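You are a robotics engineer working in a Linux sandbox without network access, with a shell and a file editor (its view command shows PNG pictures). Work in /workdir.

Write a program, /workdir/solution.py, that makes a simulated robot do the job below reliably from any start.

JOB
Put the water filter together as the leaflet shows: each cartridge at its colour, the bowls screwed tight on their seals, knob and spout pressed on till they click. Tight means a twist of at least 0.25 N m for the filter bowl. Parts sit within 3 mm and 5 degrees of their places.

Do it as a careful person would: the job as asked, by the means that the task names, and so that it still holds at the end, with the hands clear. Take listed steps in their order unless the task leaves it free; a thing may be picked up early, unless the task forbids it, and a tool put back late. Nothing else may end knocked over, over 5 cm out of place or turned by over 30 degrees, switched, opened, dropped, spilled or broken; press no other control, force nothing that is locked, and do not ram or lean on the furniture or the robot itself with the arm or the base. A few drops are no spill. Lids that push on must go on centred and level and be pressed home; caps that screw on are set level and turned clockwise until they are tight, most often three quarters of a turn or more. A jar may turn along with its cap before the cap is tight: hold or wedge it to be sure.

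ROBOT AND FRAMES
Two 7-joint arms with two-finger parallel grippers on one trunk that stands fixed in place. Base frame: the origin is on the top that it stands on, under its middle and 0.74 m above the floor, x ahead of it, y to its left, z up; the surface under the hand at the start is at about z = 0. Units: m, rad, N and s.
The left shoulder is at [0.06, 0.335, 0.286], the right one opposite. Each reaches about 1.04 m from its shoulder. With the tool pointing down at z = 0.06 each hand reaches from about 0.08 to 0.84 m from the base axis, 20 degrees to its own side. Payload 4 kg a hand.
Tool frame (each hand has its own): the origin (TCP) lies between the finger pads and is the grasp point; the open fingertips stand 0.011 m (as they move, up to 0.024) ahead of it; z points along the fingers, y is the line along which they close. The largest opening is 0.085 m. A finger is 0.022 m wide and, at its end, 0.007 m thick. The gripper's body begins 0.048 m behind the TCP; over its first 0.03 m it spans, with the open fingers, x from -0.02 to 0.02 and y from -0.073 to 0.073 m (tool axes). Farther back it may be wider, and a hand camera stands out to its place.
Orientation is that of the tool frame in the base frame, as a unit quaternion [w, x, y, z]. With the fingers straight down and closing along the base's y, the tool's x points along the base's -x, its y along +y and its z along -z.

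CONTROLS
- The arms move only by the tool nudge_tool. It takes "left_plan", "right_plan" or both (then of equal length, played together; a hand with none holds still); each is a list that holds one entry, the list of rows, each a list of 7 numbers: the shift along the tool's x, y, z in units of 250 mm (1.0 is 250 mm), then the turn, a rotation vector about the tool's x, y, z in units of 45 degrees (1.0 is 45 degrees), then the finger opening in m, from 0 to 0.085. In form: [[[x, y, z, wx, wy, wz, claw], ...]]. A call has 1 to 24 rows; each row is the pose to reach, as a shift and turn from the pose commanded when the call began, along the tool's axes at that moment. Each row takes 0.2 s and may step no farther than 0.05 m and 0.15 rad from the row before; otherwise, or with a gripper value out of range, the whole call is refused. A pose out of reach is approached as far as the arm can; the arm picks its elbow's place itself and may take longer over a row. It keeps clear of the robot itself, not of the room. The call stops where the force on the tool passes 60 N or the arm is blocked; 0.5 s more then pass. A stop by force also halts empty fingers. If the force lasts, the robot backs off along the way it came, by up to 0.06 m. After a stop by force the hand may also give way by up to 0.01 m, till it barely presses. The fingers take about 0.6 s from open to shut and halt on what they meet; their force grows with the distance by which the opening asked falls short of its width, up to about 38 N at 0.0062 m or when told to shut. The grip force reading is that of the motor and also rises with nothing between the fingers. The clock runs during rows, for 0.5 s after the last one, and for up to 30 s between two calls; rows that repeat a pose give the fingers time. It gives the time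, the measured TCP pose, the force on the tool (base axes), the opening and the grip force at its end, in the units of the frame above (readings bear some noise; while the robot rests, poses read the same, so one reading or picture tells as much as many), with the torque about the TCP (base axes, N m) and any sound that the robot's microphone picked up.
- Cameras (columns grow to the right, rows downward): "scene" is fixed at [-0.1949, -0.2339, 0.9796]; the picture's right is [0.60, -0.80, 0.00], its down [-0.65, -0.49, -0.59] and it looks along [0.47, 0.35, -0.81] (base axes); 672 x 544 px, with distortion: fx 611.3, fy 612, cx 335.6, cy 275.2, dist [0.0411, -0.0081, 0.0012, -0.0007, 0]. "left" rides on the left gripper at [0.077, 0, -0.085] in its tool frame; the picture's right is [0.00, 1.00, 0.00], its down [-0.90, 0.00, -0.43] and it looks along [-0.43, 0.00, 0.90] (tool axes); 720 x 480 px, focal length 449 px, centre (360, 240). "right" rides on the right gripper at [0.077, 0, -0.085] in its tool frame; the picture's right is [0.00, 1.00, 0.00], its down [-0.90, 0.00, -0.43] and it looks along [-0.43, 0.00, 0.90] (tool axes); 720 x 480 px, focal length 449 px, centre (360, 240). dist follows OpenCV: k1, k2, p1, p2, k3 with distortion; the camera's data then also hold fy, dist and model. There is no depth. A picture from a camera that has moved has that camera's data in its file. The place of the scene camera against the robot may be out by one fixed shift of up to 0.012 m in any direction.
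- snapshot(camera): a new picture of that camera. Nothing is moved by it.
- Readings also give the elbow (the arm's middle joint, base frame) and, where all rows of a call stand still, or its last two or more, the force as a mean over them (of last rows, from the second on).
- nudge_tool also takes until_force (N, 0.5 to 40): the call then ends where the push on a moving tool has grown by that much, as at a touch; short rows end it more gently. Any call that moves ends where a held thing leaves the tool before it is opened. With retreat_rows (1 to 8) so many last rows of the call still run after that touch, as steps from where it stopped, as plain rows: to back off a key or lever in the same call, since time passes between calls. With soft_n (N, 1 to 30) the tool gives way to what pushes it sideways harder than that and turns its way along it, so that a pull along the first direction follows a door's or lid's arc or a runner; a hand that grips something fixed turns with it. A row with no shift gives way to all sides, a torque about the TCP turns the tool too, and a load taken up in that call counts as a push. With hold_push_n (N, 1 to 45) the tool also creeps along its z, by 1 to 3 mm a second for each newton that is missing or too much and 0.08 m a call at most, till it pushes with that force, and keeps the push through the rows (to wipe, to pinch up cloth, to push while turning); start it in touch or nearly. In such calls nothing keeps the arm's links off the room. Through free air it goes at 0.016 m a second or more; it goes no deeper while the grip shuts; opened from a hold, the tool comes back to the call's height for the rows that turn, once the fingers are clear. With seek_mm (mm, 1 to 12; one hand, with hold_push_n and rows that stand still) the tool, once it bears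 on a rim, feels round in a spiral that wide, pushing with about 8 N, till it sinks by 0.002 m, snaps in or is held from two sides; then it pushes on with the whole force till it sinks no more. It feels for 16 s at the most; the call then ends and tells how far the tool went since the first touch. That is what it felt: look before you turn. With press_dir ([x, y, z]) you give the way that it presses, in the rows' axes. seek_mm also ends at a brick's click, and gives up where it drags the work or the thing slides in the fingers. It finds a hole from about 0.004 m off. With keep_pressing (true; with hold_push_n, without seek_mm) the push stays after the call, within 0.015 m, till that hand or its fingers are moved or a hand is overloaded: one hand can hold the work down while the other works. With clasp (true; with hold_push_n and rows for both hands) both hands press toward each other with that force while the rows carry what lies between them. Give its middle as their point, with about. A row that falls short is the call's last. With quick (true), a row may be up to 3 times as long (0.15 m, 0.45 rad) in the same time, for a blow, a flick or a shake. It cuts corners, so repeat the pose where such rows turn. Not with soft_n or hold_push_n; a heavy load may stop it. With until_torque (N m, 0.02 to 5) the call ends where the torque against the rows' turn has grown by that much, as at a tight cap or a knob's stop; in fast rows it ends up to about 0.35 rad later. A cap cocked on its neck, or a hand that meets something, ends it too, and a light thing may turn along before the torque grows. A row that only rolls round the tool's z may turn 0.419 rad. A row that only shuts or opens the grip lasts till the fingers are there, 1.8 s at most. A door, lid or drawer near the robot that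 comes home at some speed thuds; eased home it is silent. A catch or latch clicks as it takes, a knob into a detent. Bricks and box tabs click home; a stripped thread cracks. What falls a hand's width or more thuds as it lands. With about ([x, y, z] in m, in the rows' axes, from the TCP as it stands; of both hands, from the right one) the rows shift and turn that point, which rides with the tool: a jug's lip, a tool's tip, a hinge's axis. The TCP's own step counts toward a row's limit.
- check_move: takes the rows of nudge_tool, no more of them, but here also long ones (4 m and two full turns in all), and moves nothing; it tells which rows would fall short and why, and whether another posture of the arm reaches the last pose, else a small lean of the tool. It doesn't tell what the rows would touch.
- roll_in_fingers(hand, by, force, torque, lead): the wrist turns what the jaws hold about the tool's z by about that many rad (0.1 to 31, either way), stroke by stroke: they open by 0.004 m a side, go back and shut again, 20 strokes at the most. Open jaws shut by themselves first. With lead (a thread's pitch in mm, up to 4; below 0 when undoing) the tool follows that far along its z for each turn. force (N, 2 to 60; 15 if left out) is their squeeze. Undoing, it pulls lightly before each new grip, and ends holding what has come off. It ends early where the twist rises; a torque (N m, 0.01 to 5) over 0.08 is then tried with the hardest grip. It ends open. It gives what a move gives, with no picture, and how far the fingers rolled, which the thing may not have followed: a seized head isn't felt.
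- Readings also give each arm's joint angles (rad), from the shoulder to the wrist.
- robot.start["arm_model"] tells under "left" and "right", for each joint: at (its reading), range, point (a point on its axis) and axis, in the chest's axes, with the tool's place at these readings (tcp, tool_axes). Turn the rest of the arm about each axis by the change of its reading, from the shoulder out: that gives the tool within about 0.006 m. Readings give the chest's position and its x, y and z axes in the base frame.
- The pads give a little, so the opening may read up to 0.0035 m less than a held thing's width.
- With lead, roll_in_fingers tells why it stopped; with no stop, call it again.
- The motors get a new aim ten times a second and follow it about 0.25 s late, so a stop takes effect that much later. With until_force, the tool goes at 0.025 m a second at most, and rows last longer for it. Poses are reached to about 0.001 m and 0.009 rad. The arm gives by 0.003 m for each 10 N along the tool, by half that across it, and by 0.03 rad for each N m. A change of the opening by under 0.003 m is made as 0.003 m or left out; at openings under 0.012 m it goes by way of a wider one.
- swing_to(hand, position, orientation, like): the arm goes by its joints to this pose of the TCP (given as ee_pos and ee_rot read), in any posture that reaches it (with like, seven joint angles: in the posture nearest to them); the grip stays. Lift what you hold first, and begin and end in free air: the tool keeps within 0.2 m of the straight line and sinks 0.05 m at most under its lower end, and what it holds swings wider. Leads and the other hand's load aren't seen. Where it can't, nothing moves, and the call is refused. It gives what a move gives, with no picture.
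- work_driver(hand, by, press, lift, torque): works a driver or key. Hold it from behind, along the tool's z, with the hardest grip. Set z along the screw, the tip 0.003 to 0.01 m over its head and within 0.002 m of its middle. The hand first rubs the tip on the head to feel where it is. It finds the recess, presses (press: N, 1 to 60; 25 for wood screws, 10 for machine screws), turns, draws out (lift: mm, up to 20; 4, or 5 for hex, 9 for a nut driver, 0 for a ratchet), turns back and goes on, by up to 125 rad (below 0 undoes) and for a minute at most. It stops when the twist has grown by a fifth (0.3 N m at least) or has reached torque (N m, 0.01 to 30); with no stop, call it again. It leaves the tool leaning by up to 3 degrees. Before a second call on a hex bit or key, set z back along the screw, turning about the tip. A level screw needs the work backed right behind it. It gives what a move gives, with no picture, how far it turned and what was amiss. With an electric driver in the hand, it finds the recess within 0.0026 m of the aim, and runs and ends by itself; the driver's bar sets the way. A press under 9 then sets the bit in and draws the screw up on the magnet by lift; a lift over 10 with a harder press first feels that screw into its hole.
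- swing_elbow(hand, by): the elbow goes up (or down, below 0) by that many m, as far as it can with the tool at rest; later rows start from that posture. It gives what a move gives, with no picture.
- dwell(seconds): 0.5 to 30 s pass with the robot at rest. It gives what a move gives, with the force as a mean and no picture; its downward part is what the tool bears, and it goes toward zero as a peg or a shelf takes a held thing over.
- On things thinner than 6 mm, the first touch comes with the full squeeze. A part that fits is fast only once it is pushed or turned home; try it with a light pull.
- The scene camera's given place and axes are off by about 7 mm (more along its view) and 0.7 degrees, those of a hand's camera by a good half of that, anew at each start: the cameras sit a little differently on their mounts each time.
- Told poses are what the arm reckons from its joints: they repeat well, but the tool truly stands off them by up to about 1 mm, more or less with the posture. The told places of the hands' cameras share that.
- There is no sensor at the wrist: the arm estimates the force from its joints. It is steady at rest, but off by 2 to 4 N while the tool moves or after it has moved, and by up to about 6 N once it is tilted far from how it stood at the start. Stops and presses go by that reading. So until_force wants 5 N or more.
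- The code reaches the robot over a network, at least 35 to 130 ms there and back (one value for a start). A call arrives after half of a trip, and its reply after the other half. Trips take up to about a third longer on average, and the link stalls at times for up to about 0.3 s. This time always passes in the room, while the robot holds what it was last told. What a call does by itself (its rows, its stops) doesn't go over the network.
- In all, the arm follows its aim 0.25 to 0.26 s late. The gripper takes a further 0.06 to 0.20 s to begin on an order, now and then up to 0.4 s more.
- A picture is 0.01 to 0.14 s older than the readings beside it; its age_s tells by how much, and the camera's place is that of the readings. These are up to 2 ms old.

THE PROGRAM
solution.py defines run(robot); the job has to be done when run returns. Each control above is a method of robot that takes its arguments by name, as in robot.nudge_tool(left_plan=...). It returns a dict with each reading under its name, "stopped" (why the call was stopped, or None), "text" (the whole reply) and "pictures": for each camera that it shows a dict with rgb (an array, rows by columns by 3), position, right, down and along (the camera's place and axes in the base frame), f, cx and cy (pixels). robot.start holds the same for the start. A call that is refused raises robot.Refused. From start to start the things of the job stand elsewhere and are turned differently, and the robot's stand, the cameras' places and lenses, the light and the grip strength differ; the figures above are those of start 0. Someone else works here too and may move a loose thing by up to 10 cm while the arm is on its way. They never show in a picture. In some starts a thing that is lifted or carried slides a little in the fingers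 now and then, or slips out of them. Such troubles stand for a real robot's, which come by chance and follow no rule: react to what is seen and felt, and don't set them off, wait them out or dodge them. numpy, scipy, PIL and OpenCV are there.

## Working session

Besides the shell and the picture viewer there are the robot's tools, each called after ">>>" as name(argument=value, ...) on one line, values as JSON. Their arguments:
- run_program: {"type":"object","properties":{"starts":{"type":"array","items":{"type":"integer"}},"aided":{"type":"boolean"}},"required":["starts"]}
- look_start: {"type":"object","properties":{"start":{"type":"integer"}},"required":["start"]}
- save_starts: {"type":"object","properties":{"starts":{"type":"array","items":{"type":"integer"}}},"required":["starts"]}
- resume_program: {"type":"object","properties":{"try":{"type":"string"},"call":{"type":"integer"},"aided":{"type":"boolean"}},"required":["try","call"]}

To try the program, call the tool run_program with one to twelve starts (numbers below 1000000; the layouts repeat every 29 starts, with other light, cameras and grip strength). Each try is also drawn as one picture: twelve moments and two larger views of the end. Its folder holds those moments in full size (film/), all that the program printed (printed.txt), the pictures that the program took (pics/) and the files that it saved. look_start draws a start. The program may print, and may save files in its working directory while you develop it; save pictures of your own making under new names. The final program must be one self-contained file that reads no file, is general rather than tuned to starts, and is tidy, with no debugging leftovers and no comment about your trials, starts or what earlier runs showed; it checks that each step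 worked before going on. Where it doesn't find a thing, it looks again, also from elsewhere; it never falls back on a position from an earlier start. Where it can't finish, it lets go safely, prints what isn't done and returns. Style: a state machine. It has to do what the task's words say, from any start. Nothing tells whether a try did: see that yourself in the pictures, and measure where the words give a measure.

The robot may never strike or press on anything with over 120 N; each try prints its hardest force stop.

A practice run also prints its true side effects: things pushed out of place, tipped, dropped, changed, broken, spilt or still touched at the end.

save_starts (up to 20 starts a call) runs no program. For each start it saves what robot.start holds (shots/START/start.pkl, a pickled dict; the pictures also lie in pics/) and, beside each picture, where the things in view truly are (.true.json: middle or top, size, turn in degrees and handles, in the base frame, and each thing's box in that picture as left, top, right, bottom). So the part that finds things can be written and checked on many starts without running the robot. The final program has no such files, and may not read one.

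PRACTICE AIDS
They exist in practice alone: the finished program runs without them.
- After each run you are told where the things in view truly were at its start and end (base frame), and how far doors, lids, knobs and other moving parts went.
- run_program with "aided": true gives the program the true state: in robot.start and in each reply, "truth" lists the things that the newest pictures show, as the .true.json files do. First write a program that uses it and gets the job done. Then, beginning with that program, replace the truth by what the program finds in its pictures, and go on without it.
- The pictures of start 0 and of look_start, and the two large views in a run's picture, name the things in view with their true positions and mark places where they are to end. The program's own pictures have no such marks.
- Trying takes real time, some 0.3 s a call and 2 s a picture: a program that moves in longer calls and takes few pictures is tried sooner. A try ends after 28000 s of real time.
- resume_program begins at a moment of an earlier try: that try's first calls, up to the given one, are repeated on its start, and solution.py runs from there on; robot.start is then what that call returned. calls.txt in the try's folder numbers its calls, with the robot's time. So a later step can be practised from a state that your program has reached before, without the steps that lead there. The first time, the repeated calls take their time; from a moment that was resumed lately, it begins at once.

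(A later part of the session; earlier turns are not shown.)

```bash
cd /workdir; cat src/32_outlines* src/40_things*
```

```text
# ---------------------------------------------------------------- outlines
# An outline, seen from eyes (k, 1, 3) given in its own frame, returns its points, their outward directions and the
# stretch of outline that each stands for, which is nil where the point is hidden.

class Turned:
    """A body turned about z. Its profile lists (radius, height) with the material on the left.

    The corners listed as creases show where both their faces do, or from all sides if the body is clear.
    """

    def __init__(self, profile, count=40, creases=(), only=None, place=(0.0, 0.0, 0.0), clear=False):
        self.profile, self.place, self.clear = np.array(profile, float), np.array(place, float), clear
        steps = np.diff(self.profile, axis=0)
        self.normals = unit(steps[:, ::-1] * [1, -1])
        self.radial = axis(spin((np.arange(count) + 0.5) * 2 * np.pi / count), 0)
        convex = np.sum(self.normals[:-1] * steps[1:], axis=1) < 0
        self.rims = [(i + 1, convex[i], i + 1 in creases) for i in range(len(convex)) if only is None or i + 1 in only]
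        counts = np.round(norm(steps) / self.profile[:, 0].max() * count / 8).astype(int)
        self.walls = [(i, n) for i, n in enumerate(counts) if n and abs(self.normals[i, 0]) > 0.5 and only is None]

    def __call__(self, eyes):
        eyes, pieces = eyes - self.place, []
        for i, convex, crease in self.rims:
            points = self.profile[i, 0] * self.radial + self.profile[i, 1] * UP
            faces = [across * self.radial + upward * UP for across, upward in self.normals[i - 1:i + 1]]
            first, second = (np.sum(face * (eyes - points), axis=-1) > 0 for face in faces)
            shown = (first ^ second) & convex | (first & second | self.clear) & crease
            stretch = np.cross(UP, self.radial) * 2 * np.pi * self.profile[i, 0] / len(points)
            pieces.append((points, sum(faces), stretch * shown[..., None]))
        for i, count in self.walls:
            step, (across, upward) = (self.profile[i + 1] - self.profile[i]) / count, self.normals[i]
            radii, heights = (self.profile[i] + np.outer(np.arange(count) + 0.5, step)).T[..., None]
            cosine = (self.profile[i] @ self.normals[i] - upward * eyes[..., 2]) / (across * norm(eyes[..., :2]) + 1e-12)
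            for side in (-1, 1):
                angle = heading(eyes) + side * np.arccos(np.clip(cosine, -1, 1))
                radial = np.stack([np.cos(angle), np.sin(angle), 0 * angle], axis=-1)
                stretch = (step[0] * radial + step[1] * UP) * (np.abs(cosine) < 1)[..., None]
                pieces.append((radii * radial + heights * UP, radial * across, stretch))
        points, outward, stretch = joined(pieces)
        return points + self.place, outward, stretch


class Tube:
    """A bent tube along a line of points."""

    def __init__(self, line, radius):
        self.middles, self.steps, self.radius = (line[1:] + line[:-1]) / 2, np.diff(line, axis=0), radius

    def __call__(self, eyes):
        across = unit(np.cross(self.steps, self.middles - eyes))
        return joined([(self.middles + side * self.radius * across, side * across, self.steps) for side in (-1, 1)])


class Border:
    """The straight edges of a flat face, given by its corners."""

    def __init__(self, corners, spacing=0.012, sides=None):
        corners, pieces = np.array(corners, float), []
        for i in range(len(corners)) if sides is None else sides:
            edge = corners[(i + 1) % len(corners)] - corners[i]
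            count = math.ceil(norm(edge) / spacing)
            points = corners[i] + np.outer((np.arange(count) + 0.5) / count, edge)
            pieces.append((points[None], corners[i] + edge / 2 - corners.mean(axis=0), edge / count))
        self.piece = joined(pieces)

    def __call__(self, eyes):
        return joined([(self.piece[0] + 0 * eyes, *self.piece[1:])])


def joined(pieces):
    return tuple(np.concatenate(arrays, axis=1) for arrays in zip(*(np.broadcast_arrays(*piece) for piece in pieces)))


def cylinder(radius, length, count=40, **options):
    return Turned([(0.0, 0.0), (radius, 0.0), (radius, length), (0.0, length)], count, **options)


def rectangle(low, high, height, **options):
    return Border([(low[0], low[1], height), (high[0], low[1], height), (high[0], high[1], height),
                   (low[0], high[1], height)], **options)


def trace(view, outlines, frames):
    """Outlines at frames (k, 4, 4) in a view: their points, and those points' pixels, normals and lengths."""
    relative = inverse(view.camera) @ frames
    points, outward, stretch = joined([outline(origin(inverse(relative))[:, None]) for outline in outlines])
    seen, rotation = carry(relative, points), np.swapaxes(relative[:, :3, :3], 1, 2)
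    plane = np.cross(stretch @ rotation, seen)
    plane *= np.sign(np.sum(plane * (outward @ rotation), axis=-1))[..., None]
    lengths = norm(plane[..., :2]) * view.focal / np.maximum(seen[..., 2], 0.005) ** 2 * (seen[..., 2] > 0.02)
    return points, view.pixels(seen), unit(plane[..., :2]), lengths


def contrast(view, clear, layer, outlines, frames, gap):
    """How much of each outline has the colour inside and not outside, and how much of it is in sight, as shares."""
    _, pixels, normals, lengths = trace(view, outlines, frames)
    step = normals * np.maximum(gap * view.focal / norm(origin(frames) - origin(view.camera)), 1.5)[:, None, None]
    shown = lengths * sample(clear, pixels + step) / np.maximum(lengths.sum(axis=1, keepdims=True), 1e-9)
    match = sample(view.layers[layer], pixels - step) * (1 - sample(view.layers[layer], pixels + step))
    return (shown * match).sum(axis=1), shown.sum(axis=1)


class Sighting:
    """The edges of a view within reach of an outline: those of a colour's layer, or without one, any."""

    def __init__(self, view, clear, layer, outlines, frame, reach):
        points, pixels, normals, lengths = (item[0] for item in trace(view, outlines, frame[None]))
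        shown = (lengths > 0.05) & (sample(clear, pixels) > 0.99)
        self.view, self.points, self.pixels, self.normals = view, points[shown], pixels[shown], normals[shown]
        self.weights = np.minimum(lengths[shown], 6.0) / 6.0
        self.span = max(reach * view.focal / np.median(norm(carry(frame, points) - origin(view.camera))), 2.0)
        count = round(2 * min(self.span, 60.0))
        offsets = np.arange(-count - 2, count + 3) / 2
        beside = np.multiply.outer([-1.0, 0.0, 1.0], self.normals[:, ::-1] * [1, -1])
        places = (self.pixels + beside)[:, :, None] + offsets[:, None] * self.normals[:, None]
        lines = sample(view.layers[layer] if layer else view.rgb, places).mean(axis=0)
        drop = lines[:, :-2] - lines[:, 2:]
        strength = drop / 0.06 if layer else norm(drop) / (1.5 + 0.035 * lines[:, 1:-1].mean(axis=2))
        before, here, after = strength[:, :-2], strength[:, 1:-1], strength[:, 2:]
        self.peaks = np.where((here >= before) & (here > after), here, 0.0).astype(np.float32)
        between_samples = 0.25 * (before - after) / np.minimum(before - 2 * here + after, -1e-6)
        self.offsets = offsets[2:-2] + np.clip(between_samples, -0.25, 0.25)

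    def shifts(self, frame):
        """How far each point of the outline moves outward, in pixels, when it is put at that frame."""
        return np.sum((self.view.project(carry(frame, self.points)) - self.pixels) * self.normals, axis=1)

    def strongest(self):
        """For each point, the offset of the likeliest edge, and whether there is one."""
        merit = self.peaks * (self.peaks > 1) / (1 + (self.offsets / self.span) ** 2)
        best = (np.arange(len(merit)), merit.argmax(axis=1))
        return self.offsets[best], merit[best] > 0

    def votes(self, shifts, blur):
        """How much of the outline lies on edges for each row of shifts, give or take that many pixels."""
        spread = gaussian_filter1d(ramp(self.peaks, 0.6, 2.0), 2 * blur, axis=1, mode="constant") * 5 * blur
        table = np.pad(np.tanh(1.3 * spread), ((0, 0), (1, 1))) * self.weights[:, None].astype(np.float32)
        columns = np.clip(2 * shifts + table.shape[1] / 2, 0, table.shape[1] - 1).astype(np.int32)
        return table.ravel()[columns + np.arange(len(table), dtype=np.int32) * table.shape[1]].sum(axis=1)


def moved(frame, change):
    """The frame shifted and turned by six numbers along its own axes."""
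    return frame @ pose(change[:3], turn(change[3:]))


def hunt(sightings, slopes, state):
    """The step from a state that lays most of the outlines on edges: a swarm of tries that draws ever closer."""
    weight = sum(sighting.weights.sum() for sighting in sightings)
    stiffness = sum(slope.T * sighting.weights @ slope / sighting.span ** 2 for sighting, slope in zip(sightings, slopes))
    chance, steps = np.random.default_rng(0), np.zeros((1, len(state)))
    for width in (0.45, 0.2, 0.12, 0.07, 0.04):
        spread = np.linalg.cholesky(np.linalg.inv(stiffness / weight * len(state) / (2 * width) ** 2 + np.eye(len(state)) / (2 * width)))
        tries = np.resize(steps, (2000, len(state))) + chance.normal(size=(2000, len(state))) @ spread.T
        steps = np.vstack([steps, tries]).astype(np.float32)
        merit = sum(sighting.votes(steps @ slope.T.astype(np.float32), max(0.4 * width * sighting.span, 0.8))
                    for sighting, slope in zip(sightings, slopes))
        steps = steps[np.argsort(0.01 * weight * np.sum((state + steps) ** 2, axis=1) - merit)[:60]]
    return steps[0]


def fit(views, stages, frame, play, solids=(), calibrate=False):
    """Lays outlines on the edges of views. Play says how far the frame may be off along and about its own axes.

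    Each stage is outlines, a layer (or None) and a reach in m. Returns the frame and the share of the outline in
    sight that lies on an edge. With calibrate, the way the camera sits on its mount is fitted as well.
    """
    arm, clears = views[0].arm, [view.clear(solids) for view in views]
    play = np.append(play, [0.006] * 3 + [0.01] * 3 if calibrate else [0.0] * 6)
    basis, lens, state, share = np.diag(play)[:, play > 0], arm.lens, np.zeros(np.count_nonzero(play)), 0.0

    def placed(values):
        change = basis @ values
        arm.lens = moved(lens, change[6:])
        return moved(frame, change[:6])

    def shifts(values):
        current = placed(values)
        return np.concatenate([sighting.shifts(current) for sighting in sightings])

    def slopes():
        return np.column_stack([shifts(state + 1e-3 * step) for step in np.eye(len(state))]) / 1e-3 - shifts(state)[:, None] / 1e-3

    for outlines, layer, reach in stages:
        sightings = [Sighting(view, clear, layer, outlines, placed(state), reach) for view, clear in zip(views, clears)]
        sizes = [len(sighting.points) for sighting in sightings]
        offsets, hits = (np.concatenate(items) for items in zip(*(sighting.strongest() for sighting in sightings)))
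        if hits.sum() < 8:
            return placed(0 * state), 0.0
        if layer is None and reach > 0.002:
            state = state + hunt(sightings, np.split(slopes(), np.cumsum(sizes)[:-1]), state)
            continue
        weights = np.concatenate([sighting.weights for sighting in sightings])
        scale = np.repeat([sighting.span for sighting in sightings], sizes) / 4
        for _ in range(5):
            miss, slope = shifts(state) - offsets, slopes()
            trust = weights * hits / (scale ** 2 + miss ** 2)
            state = state - np.linalg.solve(slope.T * trust @ slope + np.eye(len(state)), slope.T @ (trust * miss) + state)
        share = np.sum(weights * hits * (np.abs(shifts(state) - offsets) < 2.5 * scale)) / weights.sum()
    return placed(state), share

# ---------------------------------------------------------------- the things
# The head's frame stands under its middle neck, x toward the tap end, y toward its back. The board's stands under
# its middle boss, x toward the spout's holder. A part's stands at the end that goes onto the head, z upward.

NECKS = [np.array([x, 0.0, 0.0]) for x in (-0.088, 0.0, 0.088)]
STEM, SOCKET = np.array([0.175, -0.027, 0.0]), np.array([0.1751, 0.018, 0.0])
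BOSSES, HOLDER = [np.array([x, 0.0, 0.0]) for x in (-0.08, 0.0, 0.08)], np.array([0.154, 0.0, 0.0])
DECK, BOARD_TOP, SHOULDER = 0.034, 0.008, 0.02
BOARD_END = np.array([-0.118, 0.0, 0.0])
IN_HOLDER = pose(HOLDER + 0.0215 * UP, lean(0.033)) @ pose(-0.01 * UP)
TABLE = Block(pose(), [-2.0, -2.0, -0.5], [2.0, 2.0, 0.0])


def disc(place, radius, height, count=32):
    return Turned([(radius, 0.0), (radius, height), (0.0, height)], count, creases=(1,), only=(1,), place=place)


def neck_rims(creases):
    return [Turned([(0.0222, 0.05), (0.0203, 0.05), (0.0203, DECK)], 48, creases, (1,), neck) for neck in NECKS]


HEAD_BODY = [rectangle((-0.134, -0.0475), (0.214, 0.0475), 0.025, spacing=0.025)]
HEAD_CIRCLES = neck_rims((1,)) + [disc(STEM, 0.012, 0.042), disc(SOCKET, 0.0106, 0.056)]
HEAD_STAGES = [(neck_rims(()), "bright", 0.012), (neck_rims(()), "bright", 0.006), (neck_rims((1,)), "bright", 0.003),
               (HEAD_CIRCLES, None, 0.0012), (HEAD_CIRCLES, None, 0.001)]
BOARD_EDGES = [rectangle((-0.118, -0.036), (0.182, 0.036), BOARD_TOP)]
LEAFLET_EDGES = [Border([(-0.21, 0, 0.265), (-0.21, -0.0965, 0), (0.21, -0.0965, 0), (0.21, 0, 0.265)], 0.03, (0, 1, 2))]


def post(frame, place, radius, height, foot=0.0):
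    return Rod(carry(frame, place + foot * UP), carry(frame, place + height * UP), radius)


def head_solids(head):
    return [Block(head, [-0.134, -0.0475, 0.0], [0.214, 0.0475, DECK]),
            Block(head, [-0.156, -0.012, 0.0], [0.236, 0.012, 0.007]),
            Rod(carry(head, [-0.104, 0.04, 0.017]), carry(head, [-0.104, 0.066, 0.017]), 0.007),
            post(head, STEM, 0.012, 0.042), post(head, STEM, 0.0035, 0.053), post(head, SOCKET, 0.0106, 0.056)
            ] + [post(head, neck, radius, height) for neck in NECKS for radius, height in ((0.0225, 0.05), (0.005, 0.06))]


def board_solids(board):
    return [Block(board, [-0.118, -0.036, 0.0], [0.182, 0.036, BOARD_TOP]), post(board, HOLDER, 0.01, 0.032)
            ] + [post(board, boss, *size) for boss in BOSSES for size in ((0.0256, SHOULDER), (0.0212, 0.025))]


def leaflet_solids(leaflet):
    """The two leaves of the folded card."""
    return [Block(leaflet @ pose([0.0, side * 0.0965, 0.0], turn([side * 0.349, 0.0, 0.0])),
                  [-0.215, -0.008, 0.0], [0.215, 0.008, 0.287]) for side in (-1, 1)]


class Kind:
    """A kind of part: its size, its looks and the ways it can rest on a flat top."""

    def __init__(self, name, layer, radius, length, outline, details=()):
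        self.name, self.layer, self.radius, self.length = name, layer, radius, length
        self.outline, self.details = list(outline), list(details) or list(outline)
        self.rough = [cylinder(radius, length, 12)]
        self.middle, self.gap = length / 2 * UP, 0.004
        self.core = np.outer(np.linspace(0.15, 0.85, 5), length * UP)
        self.rods = [(np.zeros(3), length * UP, radius)]
        self.rests = np.concatenate([pose(self.middle)[None], self.lying(12, np.pi)]) @ pose(-self.middle)
        self.stagings = np.concatenate([self.rests[:1], self.lying(6) @ pose(-self.middle)])

    def lying(self, count, sweep=2 * np.pi):
        """Poses of the part's middle as it lies on its side, x upward."""
        return pose(self.radius * UP, spin(np.arange(count) * sweep / count) @ lean(-np.pi / 2))

    def stages(self, reach):
        """How to fit the part from that far off: by its colour where it has only one, else by all its edges at once."""
        coarse = (self.outline, self.layer) if self.layer in ("red", "blue") else (self.details, None)
        return [(*coarse, reach), (*coarse, max(reach / 2.5, 0.002)), (self.details, None, 0.0015), (self.details, None, 0.001)]

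    def solids(self, frame):
        return [Rod(carry(frame, a), carry(frame, b), radius) for a, b, radius in self.rods]

    def balls(self):
        """Balls that fill the part."""
        return np.array([[*point, radius] for a, b, radius in self.rods for point in
                         np.linspace(a + 0.7 * radius * unit(b - a), b - 0.7 * radius * unit(b - a), 4)])

    def lowest(self, frame):
        balls = self.balls()
        return np.min(carry(frame, balls[:, :3])[:, 2] - balls[:, 3])


class SealKind(Kind):
    WALL = 0.0268

    def __init__(self):
        section = [(0.0244, 0.005), (0.0244, 0.0), (0.0293, 0.0), (0.0293, 0.005), (0.0244, 0.005), (0.0244, 0.0)]
        super().__init__("seal", "red", 0.0293, 0.005, [Turned(section, 48, only=(1, 2, 3, 4))])
        self.rough, self.gap = [Turned(section, 12, only=(1, 2, 3, 4))], 0.002
        corners = self.WALL * axis(spin(np.arange(13) * np.pi / 6), 0) + self.middle
        self.core, self.rods = corners[1:], [(a, b, 0.0026) for a, b in zip(corners, corners[1:])]
        tilts = np.concatenate([np.eye(3)[None], spin(np.arange(8) * np.pi / 4) @ lean(0.35)])
        self.rests = pose(self.middle, tilts) @ pose(-self.middle)
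        self.stagings = self.rests[:1]

    def balls(self):
        return np.column_stack([self.core, np.full(len(self.core), 0.003)])


class SpoutKind(Kind):
    """The spout; its gooseneck reaches out along x. The tube mirrors the table but for a bright streak."""

    def __init__(self):
        bend = np.array([(0, 52), (0, 67), (0, 82), (0, 97), (0, 112), (0.4, 121), (4, 132), (11.2, 140), (20.6, 145),
                         (31, 146.6), (42, 146.3), (52.9, 142), (59.6, 132), (60.5, 121), (60.5, 105)]) / 1000
        line = np.insert(CubicSpline(np.arange(len(bend)), bend)(np.linspace(0, len(bend) - 1, 43)), 1, 0.0, axis=1)
        boss = Turned([(0.0, 0.0205), (0.0087, 0.0205), (0.0087, 0.045), (0.0037, 0.0505)], 24)
        streak = Tube(np.vstack([0.003 * UP, 0.027 * UP, line[::3]]), 0.002)
        super().__init__("spout", "grey", 0.0085, 0.151, [streak], [Tube(line, 0.0037), boss])
        self.rough, self.core, self.middle, self.gap = [streak], line[::6], line[8], 0.002
        self.rods = [(np.zeros(3), 0.0205 * UP, 0.004), (0.0205 * UP, 0.05 * UP, 0.0085)]
        self.rods += [(line[a], line[b], 0.0045) for a, b in itertools.pairwise((0, 15, 21, 27, 33, 37, 42))]
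        self.rests = np.concatenate([self.lying(48) @ pose([-0.0025, 0, 0], lean(-0.05) @ spin(side * np.pi / 2))
                                     for side in (-1, 1)]) @ pose(-self.middle)
        self.stagings = self.rests[::8]


def cartridge_kind(colour):
    """A cartridge is the same at both ends: a bore with a bevel, and a white collar."""
    end = np.array([(0.0, 3.0), (5.5, 3.0), (8.4, 0.0), (17.0, 0.0), (18.0, 1.6), (18.0, 8.6), (17.7, 20.0)]) / 1000
    creases = (1, 2, 3, 10, 11, 12) + (() if colour == "white" else (4, 5, 8, 9))
    body = Turned(np.vstack([end, end[::-1] * [1, -1] + [0.0, 0.104]]), 32, creases)
    return Kind(f"{colour} cartridge", "green" if colour == "green" else "grey", 0.018, 0.104, [cylinder(0.0177, 0.104)], [body])


SEAL, SPOUT = SealKind(), SpoutKind()
CARTRIDGES = {colour: cartridge_kind(colour) for colour in ("white", "green", "black")}
KNOB_PROFILE = [(0.0, 0.0), (0.0135, 0.0), (0.0135, 0.023), (0.012, 0.025), (0.0, 0.025)]
KNOB = Kind("knob", "blue", 0.0137, 0.025, [Turned(KNOB_PROFILE)], [Turned(KNOB_PROFILE, creases=(1, 3))])
BOWL_OUTSIDE = Turned([(0.0, 0.0), (0.029, 0.0), (0.029, 0.012), (0.0275, 0.015), (0.0275, 0.072), (0.0281, 0.074),
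                       (0.0281, 0.1025), (0.0225, 0.107), (0.0, 0.107)])
BOWL_INSIDE = Turned([(0.0, 0.0), (0.0244, 0.0), (0.0244, 0.099), (0.019, 0.104), (0.0, 0.104)], creases=(1,), clear=True)
BOWL = Kind("bowl", "grey", 0.0285, 0.107, [cylinder(0.026, 0.107)], [BOWL_OUTSIDE, BOWL_INSIDE])
```

```bash
cd /workdir; cat src/45_finding* src/50_scene*
```

```text
# ---------------------------------------------------------------- finding things

FLAT_PLAY = [0.01, 0.01, 0.0005, 0.0, 0.0, 0.05]


def pooled(views, layer, outlines, frames, gap, solids=()):
    """The contrast of outlines over all views, and how many whole outlines' worth of them is in sight."""
    match, shown = np.sum([contrast(view, view.clear(solids), layer, outlines, frames, gap) for view in views], axis=0)
    return match / np.maximum(shown, 1e-6), shown


def find_head(views):
    """The head is a white body with a green neck; its other circles tell which way round it lies."""
    found = []
    for view in views:
        green = (view.layers["green"] * view.clear() > 0.5).astype(np.uint8)
        _, _, stats, centres = cv2.connectedComponentsWithStats(green)
        spots = view.at_height(centres[1:][stats[1:, cv2.CC_STAT_AREA] > 100], 0.042) * [1, 1, 0]
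        if not len(spots):
            continue
        frames = (pose(spots[:, None, None], spin(np.arange(90)[:, None] * np.pi / 45)) @ pose(-np.array(NECKS))).reshape(-1, 4, 4)
        match, shown = contrast(view, view.clear(), "grey", HEAD_BODY, frames, 0.014)
        for frame in frames[np.argsort(-match)[:8]][np.sort(-match)[:8] < -0.5]:
            frame, share = fit([view], HEAD_STAGES, frame, FLAT_PLAY)
            found.append((share * contrast(view, view.clear(), "grey", HEAD_BODY, frame[None], 0.014)[0][0], frame))
    merit, head = max(found, key=lambda item: item[0], default=(0.0, None))
    return head if merit > 0.5 else None


def neck_colours(views, head):
    """The neck that shows each cartridge's colour, or None where the pictures don't tell."""
    green, light = np.zeros((2, len(NECKS)))
    ring = 0.009 * axis(spin(np.arange(8) * np.pi / 4), 0) + 0.042 * UP
    for view in views:
        pixels = view.project(carry(head, np.array(NECKS)[:, None] + ring))
        if sample(view.clear(), pixels).min() > 0.99:
            green += sample(view.layers["green"], pixels).mean(axis=1)
            light += sample(view.light, pixels).mean(axis=1)
    if green.max() < 0.3:
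        return None
    black, white = sorted(set(range(len(NECKS))) - {green.argmax()}, key=lambda i: light[i])
    return {"white": NECKS[white], "green": NECKS[green.argmax()], "black": NECKS[black]}


def find_leaflet(views, head):
    """The leaflet stands behind the head and faces it."""
    x, y, yaw = np.meshgrid(np.arange(-0.16, 0.25, 0.015), np.arange(0.14, 0.36, 0.012), np.arange(-0.5, 0.51, 0.06))
    frames = head @ pose(np.column_stack([x.ravel(), y.ravel(), 0 * x.ravel()]), spin(yaw.ravel()))
    match, shown = pooled(views, "grey", LEAFLET_EDGES, frames, 0.012, head_solids(head)[:1])
    best = np.argmax(match * shown / (shown + 0.3))
    stages = [(LEAFLET_EDGES, "grey", reach) for reach in (0.02, 0.01)]
    return fit(views, stages, frames[best], FLAT_PLAY)[0] if match[best] > 0.5 and shown[best] > 0.3 else None


def fit_board(views, board, solids=(), reach=0.004):
    stages = [(BOARD_EDGES, "bright", wide) for wide in (reach, reach / 2) if wide > 0.004]
    stages += [(BOARD_EDGES, None, close) for close in (0.004, 0.002, 0.0015)]
    return fit(views, stages, board, [reach, reach / 2, 0.0, 0.0, 0.0, 5 * reach], solids)


def hangs(view, board, height):
    """Whether a view shows the board lifted by that much at its holder, and not flat."""
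    lifted = board @ pose(BOARD_END, lean(-height / norm(HOLDER - BOARD_END))) @ pose(-BOARD_END)
    return fit_board([view], lifted)[1] > max(fit_board([view], board)[1] + 0.15, 0.55)


def find_board(views, seals):
    """The board lies under the row of seals, and its edges tell at which end the holder is."""
    found = []
    for first, second in itertools.permutations([origin(seal) * [1, 1, 0] for seal in seals], 2):
        for a, b in itertools.combinations(BOSSES, 2):
            if abs(norm(second - first) - norm(b - a)) < 0.006:
                board = pose(first, spin(heading(second - first))) @ pose(-a)
                held = sum(min(norm(origin(inverse(board) @ seal)[:2] - boss[:2]) for boss in BOSSES) < 0.006 for seal in seals)
                found.append((held + fit_board(views, board)[1], board))
    return max(found, key=lambda item: item[0], default=(0.0, None))[1]


def guesses(view, kind, floors, solids):
    """Rough poses in which a part would explain what the view shows, the likeliest first."""
    clear = view.clear(solids)
    scale = view.focal / view.camera[2, 3]
    mask = (view.layers[kind.layer] > 0.5).astype(np.uint8)
    wide = cv2.distanceTransform(mask, cv2.DIST_L2, 3) > 0.05 * scale
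    mask[(cv2.distanceTransform(1 - wide.astype(np.uint8), cv2.DIST_L2, 3) < 0.055 * scale) | (clear == 0)] = 0
    nearness = cv2.distanceTransform(1 - mask, cv2.DIST_L2, 3) / scale
    step = max(round(kind.gap * scale), 2)
    seeds = step * np.argwhere(nearness[::step, ::step] < (kind.radius if kind is SEAL else 0.002))[:, ::-1]
    covered = np.where(clear > 0, ramp(nearness, 0.004, 0.0), 0.6).astype(np.float32)
    frames = []
    for rest in (raised(rest, floor) for floor in floors for rest in kind.rests):
        shifts = view.at_height(seeds, carry(rest, kind.middle)[2]) * [1, 1, 0]
        cover = sample(covered, view.project(carry(rest, kind.core) + shifts[:, None])).mean(axis=1)
        frames.append(shifted(rest, shifts[cover > 0.55]))
    frames = np.concatenate(frames)
    frames = frames[::len(frames) // 12000 + 1]
    if len(frames):
        match, shown = contrast(view, clear, kind.layer, kind.rough, frames, 1.25 * kind.gap)
        merit = match / np.maximum(shown, 0.7)
        while merit.max() > 0.3:
            best = frames[merit.argmax()]
            near = norm(carry(frames, kind.middle) - carry(best, kind.middle)) < max(kind.radius, 0.025)
            merit[near & (np.abs(slant(frames) - slant(best)) < 1.0)] = 0.0
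            yield best


def fit_about(views, stages, frame, pivot, play, solids=()):
    """Fits a part whose play is given along and about the axes of another frame, the pivot."""
    to_part = inverse(pivot) @ frame

    def placed(outline):
        def seen(eyes):
            points, outward, stretch = outline(carry(inverse(to_part), eyes))
            return carry(to_part, points), outward @ to_part[:3, :3].T, stretch @ to_part[:3, :3].T
        return seen

    stages = [([placed(outline) for outline in outlines], layer, reach) for outlines, layer, reach in stages]
    pivot, share = fit(views, stages, pivot, play, solids)
    return pivot @ to_part, share


def refit(views, kind, frame, reach, solids=(), resting=False):
    """Fits a part near a pose. One that is resting can only shift and turn on what bears it."""
    play = [reach, reach, 0.0, 0.0, 0.0, 0.2] if resting else [reach] * 3 + [20 * reach] * 3
    return fit_about(views, kind.stages(reach), frame, pose(carry(frame, kind.middle)), play, solids)


def sits(view, kind, home, solids):
    """Whether a view shows the part at its place on the head."""
    if kind is SEAL:
        frame, share = refit([view], kind, home, 0.003, solids)
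    else:
        stages = [(kind.details, None, reach) for reach in (0.003, 0.002, 0.001)]
        frame, share = fit([view], stages, home, [0.002, 0.002, 0.0003, 0.02, 0.02, 0.1 * (kind is SPOUT)], solids)
    distance, angle = apart(frame, home)
    return share > 0.5 and distance < 0.0045 and (angle if kind is SPOUT else slant(frame)) < 0.1


def fit_in_hand(views, tool, kind, frame):
    """Where a held part truly is; it may have slid along the pads or turned between them."""
    play = [0.003, 0.002, 0.003, 0.2, 0.15, 0.1] if kind is SEAL else [0.003, 0.0004, 0.003, 0.008, 0.06, 0.008]
    best, merit = frame, 0.35
    for slide, reach, doubt in ((0.0, 0.0015, 0.0), (0.0, 0.007, 0.05), (0.008, 0.007, 0.1), (0.016, 0.007, 0.1)):
        held, share = fit_about(views, kind.stages(reach), raised(frame, -slide), raised(tool, -slide), play)
        if share - doubt > merit:
            best, merit = held, share - doubt
    return best


def in_sight(view, kind, frame, solids):
    return contrast(view, view.clear(solids), kind.layer, kind.outline, frame[None], kind.gap)[1][0]


def likeness(views, kind, frame, solids):
    """How much of a part's outline at that pose has its colour inside and not outside, from 0 to 1."""
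    match, shown = np.hstack([contrast(view, view.clear(solids), kind.layer, kind.outline, frame[None], kind.gap)
                              for view in views])
    return float(match.sum() / max(shown.sum(), 1e-6) * min(shown.max() / 0.75, 1.0))


def right_shade(views, kind, frame, solids):
    """One if a white or black cartridge's side looks as it should, nil if not, and between if no view shows it."""
    if kind not in (CARTRIDGES["white"], CARTRIDGES["black"]):
        return 1.0
    around = axis(spin(np.arange(16) * np.pi / 8), 0)
    points, values = carry(frame, kind.core[1:4, None] + kind.radius * around), []
    for view in views:
        pixels = view.project(points)
        facing = np.sum(around @ frame[:3, :3].T * unit(origin(view.camera) - points), axis=-1) > 0.15
        values += list(sample(view.light, pixels)[facing & (sample(view.clear(solids), pixels) > 0.99)])
    return float((np.median(values) > -0.45) == (kind is CARTRIDGES["white"])) if values else 0.65


def turned_over(kind, frame):
    return frame @ pose(kind.length * UP, np.diag([1.0, -1.0, -1.0]))


def hollowness(views, frame):
    """Above nil if the end of a knob at that frame shows a dark hole, below if it is plain, nil if it is hidden."""
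    around, votes = KNOB.radius * axis(spin(np.arange(16) * np.pi / 8), 0), []
    for view in views:
        inner, outer = (view.project(carry(frame, share * around)) for share in (0.12, 0.75))
        if sample(view.clear(), outer).min() > 0.99 and axis(frame) @ unit(origin(frame) - origin(view.camera)) > 0.25:
            votes.append(np.median(sample(view.light, outer)) - np.median(sample(view.light, inner)) - 0.2)
    return float(np.clip(np.mean(votes), -0.2, 0.2)) if votes else 0.0


def appraise(views, kind, frame, solids, resting=True):
    """Fits a part near a pose; returns how well edges and colour bear it out, from 0 to 1, and its frame.

    A grey part stands out by its colour only against the table.
    """
    views = [view for view in views if in_sight(view, kind, frame, solids) > 0.3]
    if not views:
        return 0.0, frame
    frame, merit = refit(views, kind, frame, 0.007, solids, resting and kind is not SEAL)
    if kind.layer != "grey" or kind.lowest(frame) < BOARD_TOP:
        merit += (likeness(views, kind, frame, solids) - merit) * (0.45 if kind in (BOWL, SPOUT) else 0.6)
    if kind is KNOB:
        merit += 0.25 * (hollowness(views, frame) - hollowness(views, turned_over(kind, frame)))
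    return merit * right_shade(views, kind, frame, solids), frame


def candidates(views, kind, starts, solids):
    """The appraisals of a part at rough poses, either way round where its ends differ, the best first."""
    found, tried = [], []
    for start in starts:
        middle = carry(start, kind.middle)
        if all(norm(middle - carry(other, kind.middle)) > 0.004 or abs(axis(start) @ axis(other)) < 0.98 for other in tried):
            ends = [start, turned_over(kind, start)] if kind in (BOWL, KNOB) else [start]
            found += [appraise(views, kind, end, solids) for end in ends]
            tried += [start, found[-1][1]]
    return sorted(found, key=lambda item: -item[0])


def rough_poses(views, kind, solids):
    floors = (0.0, SHOULDER, DECK) if kind is SEAL else (0.0,)
    return [guess for view in views for guess in itertools.islice(guesses(view, kind, floors, solids), 8)]


def measure(views, kind, frame, solids):
    """The merit and the pose of a part near a frame, and whether the views leave no doubt which way round it is."""
    near = [guess for guess in rough_poses(views, kind, solids)
            if norm(carry(guess, kind.middle) - carry(frame, kind.middle)) < 0.02 + kind.length / 4]
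    found = candidates(views, kind, [frame] + near, solids)
    merit, frame = found[0]
    sure = kind not in (BOWL, KNOB) or all(rival < merit - 0.04 for rival, other in found if axis(other) @ axis(frame) < 0.8)
    leaning = appraise(views, kind, frame, solids, resting=False)
    return (*(leaning if leaning[0] > merit + 0.12 else found[0]), sure)
# ---------------------------------------------------------------- what is known of the table

SURE, LIKELY = 0.6, 0.43
ELBOW_ROOM = 0.1


class Part:
    """One part: where it is (None while it is lost), whether it sits on the head, and how often it has given trouble."""

    def __init__(self, kind):
        self.kind, self.frame, self.seated, self.troubles = kind, None, False, 0

    @property
    def middle(self):
        return carry(self.frame, self.kind.middle)


class Scene:
    """The things on the table. Hints are places at which a lost part may be, with their merit and its kind."""

    def __init__(self, rig):
        self.rig, self.hints = rig, []
        self.head = self.leaflet = self.board = None
        self.parts = [Part(kind) for kind in [SEAL] * 3 + list(CARTRIDGES.values()) + [BOWL] * 3 + [KNOB, SPOUT]]
        self.spout = self.parts[-1]

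    def lose(self, part, place=None):
        self.hints.append((1.0, part.kind, part.middle if place is None else place))
        part.frame, part.seated = None, False

    def lost(self):
        return [part for part in self.parts if part.frame is None]

    def wall(self):
        """Whatever may stand behind the leaflet."""
        shoulders = carry(inverse(self.head), [arm.chain.shoulder for arm in self.rig.arms.values()])
        back = max(carry(inverse(self.head), origin(self.leaflet))[1] + 0.12, shoulders[:, 1].max() + ELBOW_ROOM)
        return Block(self.head, [-1.0, back, 0.0], [1.0, back + 0.5, 1.2])

    def unknown_room(self):
        """Before the table is seen: the space above it, and a wall on every side at which no arm shows that there is none."""
        arms = self.rig.arms.values()
        beside = max(arm.chain.shoulder[1] for arm in arms) + ELBOW_ROOM
        walls = [Block(pose(axes=spin(bearing)), [distance, -1.0, 0.0], [distance + 0.5, 1.0, 1.2])
                 for bearing, distance in ((0.0, 0.68), (np.pi / 2, beside), (-np.pi / 2, beside))]
        return [Block(pose(), [0.1, -1.0, 0.0], [1.2, 1.0, 0.28])] + [
            wall for wall in walls if all(min(arm.hand_gap(arm.tool, [wall]), arm.link_gap(arm.joints, [wall])) > -0.015
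                                          for arm in arms)]

    def solids(self, without=None):
        """All that the arms have to keep clear of."""
        if self.leaflet is None:
            return self.unknown_room()
        solids = [TABLE, self.wall()] + head_solids(self.head) + leaflet_solids(self.leaflet)
        solids += [] if self.board is None else board_solids(self.board)
        for part in self.parts:
            if part is not without and part.frame is not None:
                solids += part.kind.solids(part.frame)
            elif part is not without:
                solids.append(Block(pose(), [-0.1, -1.0, 0.0], [1.2, 1.0, 0.06 + part.kind.length]))
        return solids

    def clutter(self, part, on_head=False):
        """What could hide a part in a picture, or pass for it."""
        on_head = on_head or part.kind is SEAL or part.frame is not None and self.over_head(part.middle)
        others = [other for other in self.parts if other is not part and other.frame is not None and other.kind is not SEAL]
        return (leaflet_solids(self.leaflet) + ([] if on_head else head_solids(self.head))
                + [solid for other in others for solid in other.kind.solids(other.frame)])

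    def over_head(self, point):
        return head_solids(self.head)[0].distance(point * [1, 1, 0]) < 0.005

    def on_boss(self, seal):
        """Whether a seal lies flat round one of the board's bosses."""
        return slant(seal) < 0.14 and min(norm(carry(inverse(self.board), origin(seal)) - boss - SHOULDER * UP)
                                          for boss in BOSSES) < 0.005

    def in_holder(self, spout):
        return slant(spout) < 0.14 and norm(origin(inverse(self.board @ IN_HOLDER) @ spout)) < 0.01

    def borne(self, seal):
        """A seal's frame, lifted out of whatever it lies on."""
        frames, balls = raised(seal, np.arange(0.0, 0.005, 0.0005)), SEAL.balls()
        gaps = clearance(carry(frames, balls[:, :3]), balls[:, 3], [TABLE] + board_solids(self.board) + head_solids(self.head))
        return frames[np.argmax(gaps > -0.0012)]

    def update(self, views):
        """Forgets the loose parts that are gone from their places in the views, and takes in those that show."""
        for part in self.parts:
            if part.frame is not None and not part.seated:
                self.follow(part, views)
        for kind in dict.fromkeys(part.kind for part in self.lost()):
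            if kind is SPOUT and self.board is None:
                self.take_in_board(views)
            else:
                self.take_in(kind, views)

    def follow(self, part, views):
        kind, clutter = part.kind, self.clutter(part)
        views = [view for view in views if in_sight(view, kind, part.frame, clutter) > 0.8]
        upright_spout = kind is SPOUT and slant(part.frame) < 0.14
        if views and not upright_spout and (before := likeness(views, kind, part.frame, clutter)) < 0.7:
            merit, frame = appraise(views, kind, part.frame, clutter)
            if merit < LIKELY:
                self.lose(part)
            elif likeness(views, kind, frame, clutter) > before + 0.15:
                part.frame = frame

    def take_in(self, kind, views):
        clutter, cells = self.clutter(Part(kind), on_head=kind.layer != "grey"), self.cells()
        starts = rough_poses(views, kind, clutter)
        if kind is SPOUT:
            starts += [self.board @ IN_HOLDER, *(self.head @ pose(SOCKET + HANDLING[SPOUT].home * UP) @ SPINS[::2])]
        for merit, frame in candidates(views, kind, starts, clutter):
            middle = carry(frame, kind.middle)
            waiting = [part for part in self.lost() if part.kind is kind]
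            taken = any(part.frame is not None and part.kind.layer == kind.layer
                        and norm(part.middle - middle) < max(kind.radius, part.kind.radius) + 0.012 for part in self.parts)
            if waiting and not taken and merit > LIKELY and norm((cells - middle)[:, :2]).min() < 0.05:
                if merit > SURE:
                    waiting[0].frame = frame
                else:
                    self.hints.append((merit, kind, middle))

    def take_in_board(self, views):
        """The spout first stands in its holder on the board, under the seals."""
        self.board = find_board(views, [part.frame for part in self.parts if part.kind is SEAL and part.frame is not None])
        if self.board is not None:
            self.spout.frame = self.board @ IN_HOLDER

    def follow_board(self, views):
        """The light board is easily shifted, and the spout goes with it."""
        clutter = self.clutter(Part(BOWL))
        board, share = fit_board(views, self.board, clutter)
        if share < 0.6:
            board, share = fit_board(views, self.board, clutter, reach=0.016)
        if share > 0.55:
            if self.in_holder(self.spout.frame):
                self.spout.frame = board @ IN_HOLDER
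            self.board = board

    def cells(self):
        """Places all over the table at which a part could be."""
        x, y = np.meshgrid(np.arange(-0.48, 0.67, 0.06), np.arange(-0.48, 0.4, 0.06))
        cells = carry(self.head, np.column_stack([x.ravel(), y.ravel(), np.full(x.size, 0.03)]))
        reach = np.min([norm(cells - arm.chain.shoulder) for arm in self.rig.arms.values()], axis=0)
        return cells[(reach < 0.98) & (cells[:, 0] > -0.06) & (self.wall().distance(cells) > 0)]

    def free_spots(self, part, near, count):
        """Bare places on the table, round the head and near a point, where a part can be put down."""
        x, y = np.meshgrid(np.arange(-0.3, 0.46, 0.04), np.arange(-0.24, 0.13, 0.04))
        spots = carry(self.head, np.column_stack([x.ravel(), y.ravel(), 0 * x.ravel()]))
        solids = self.solids(part)[1:] + MAST + [arm.chain.pedestal() for arm in self.rig.arms.values()]
        needed = 0.03 + part.kind.length / 2
        gap = clearance(spots[:, None] + 0.02 * UP, 0.0, solids, care=needed + 0.03)
        chosen = []
        for i in np.argsort(0.1 * (norm(spots - origin(self.head)) + norm(spots - near)) - gap):
            if gap[i] > needed and spots[i, 0] > 0.15 and all(norm(spots[i] - spot) > 0.1 for spot in chosen):
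                chosen.append(spots[i])
        return chosen[:count]
```

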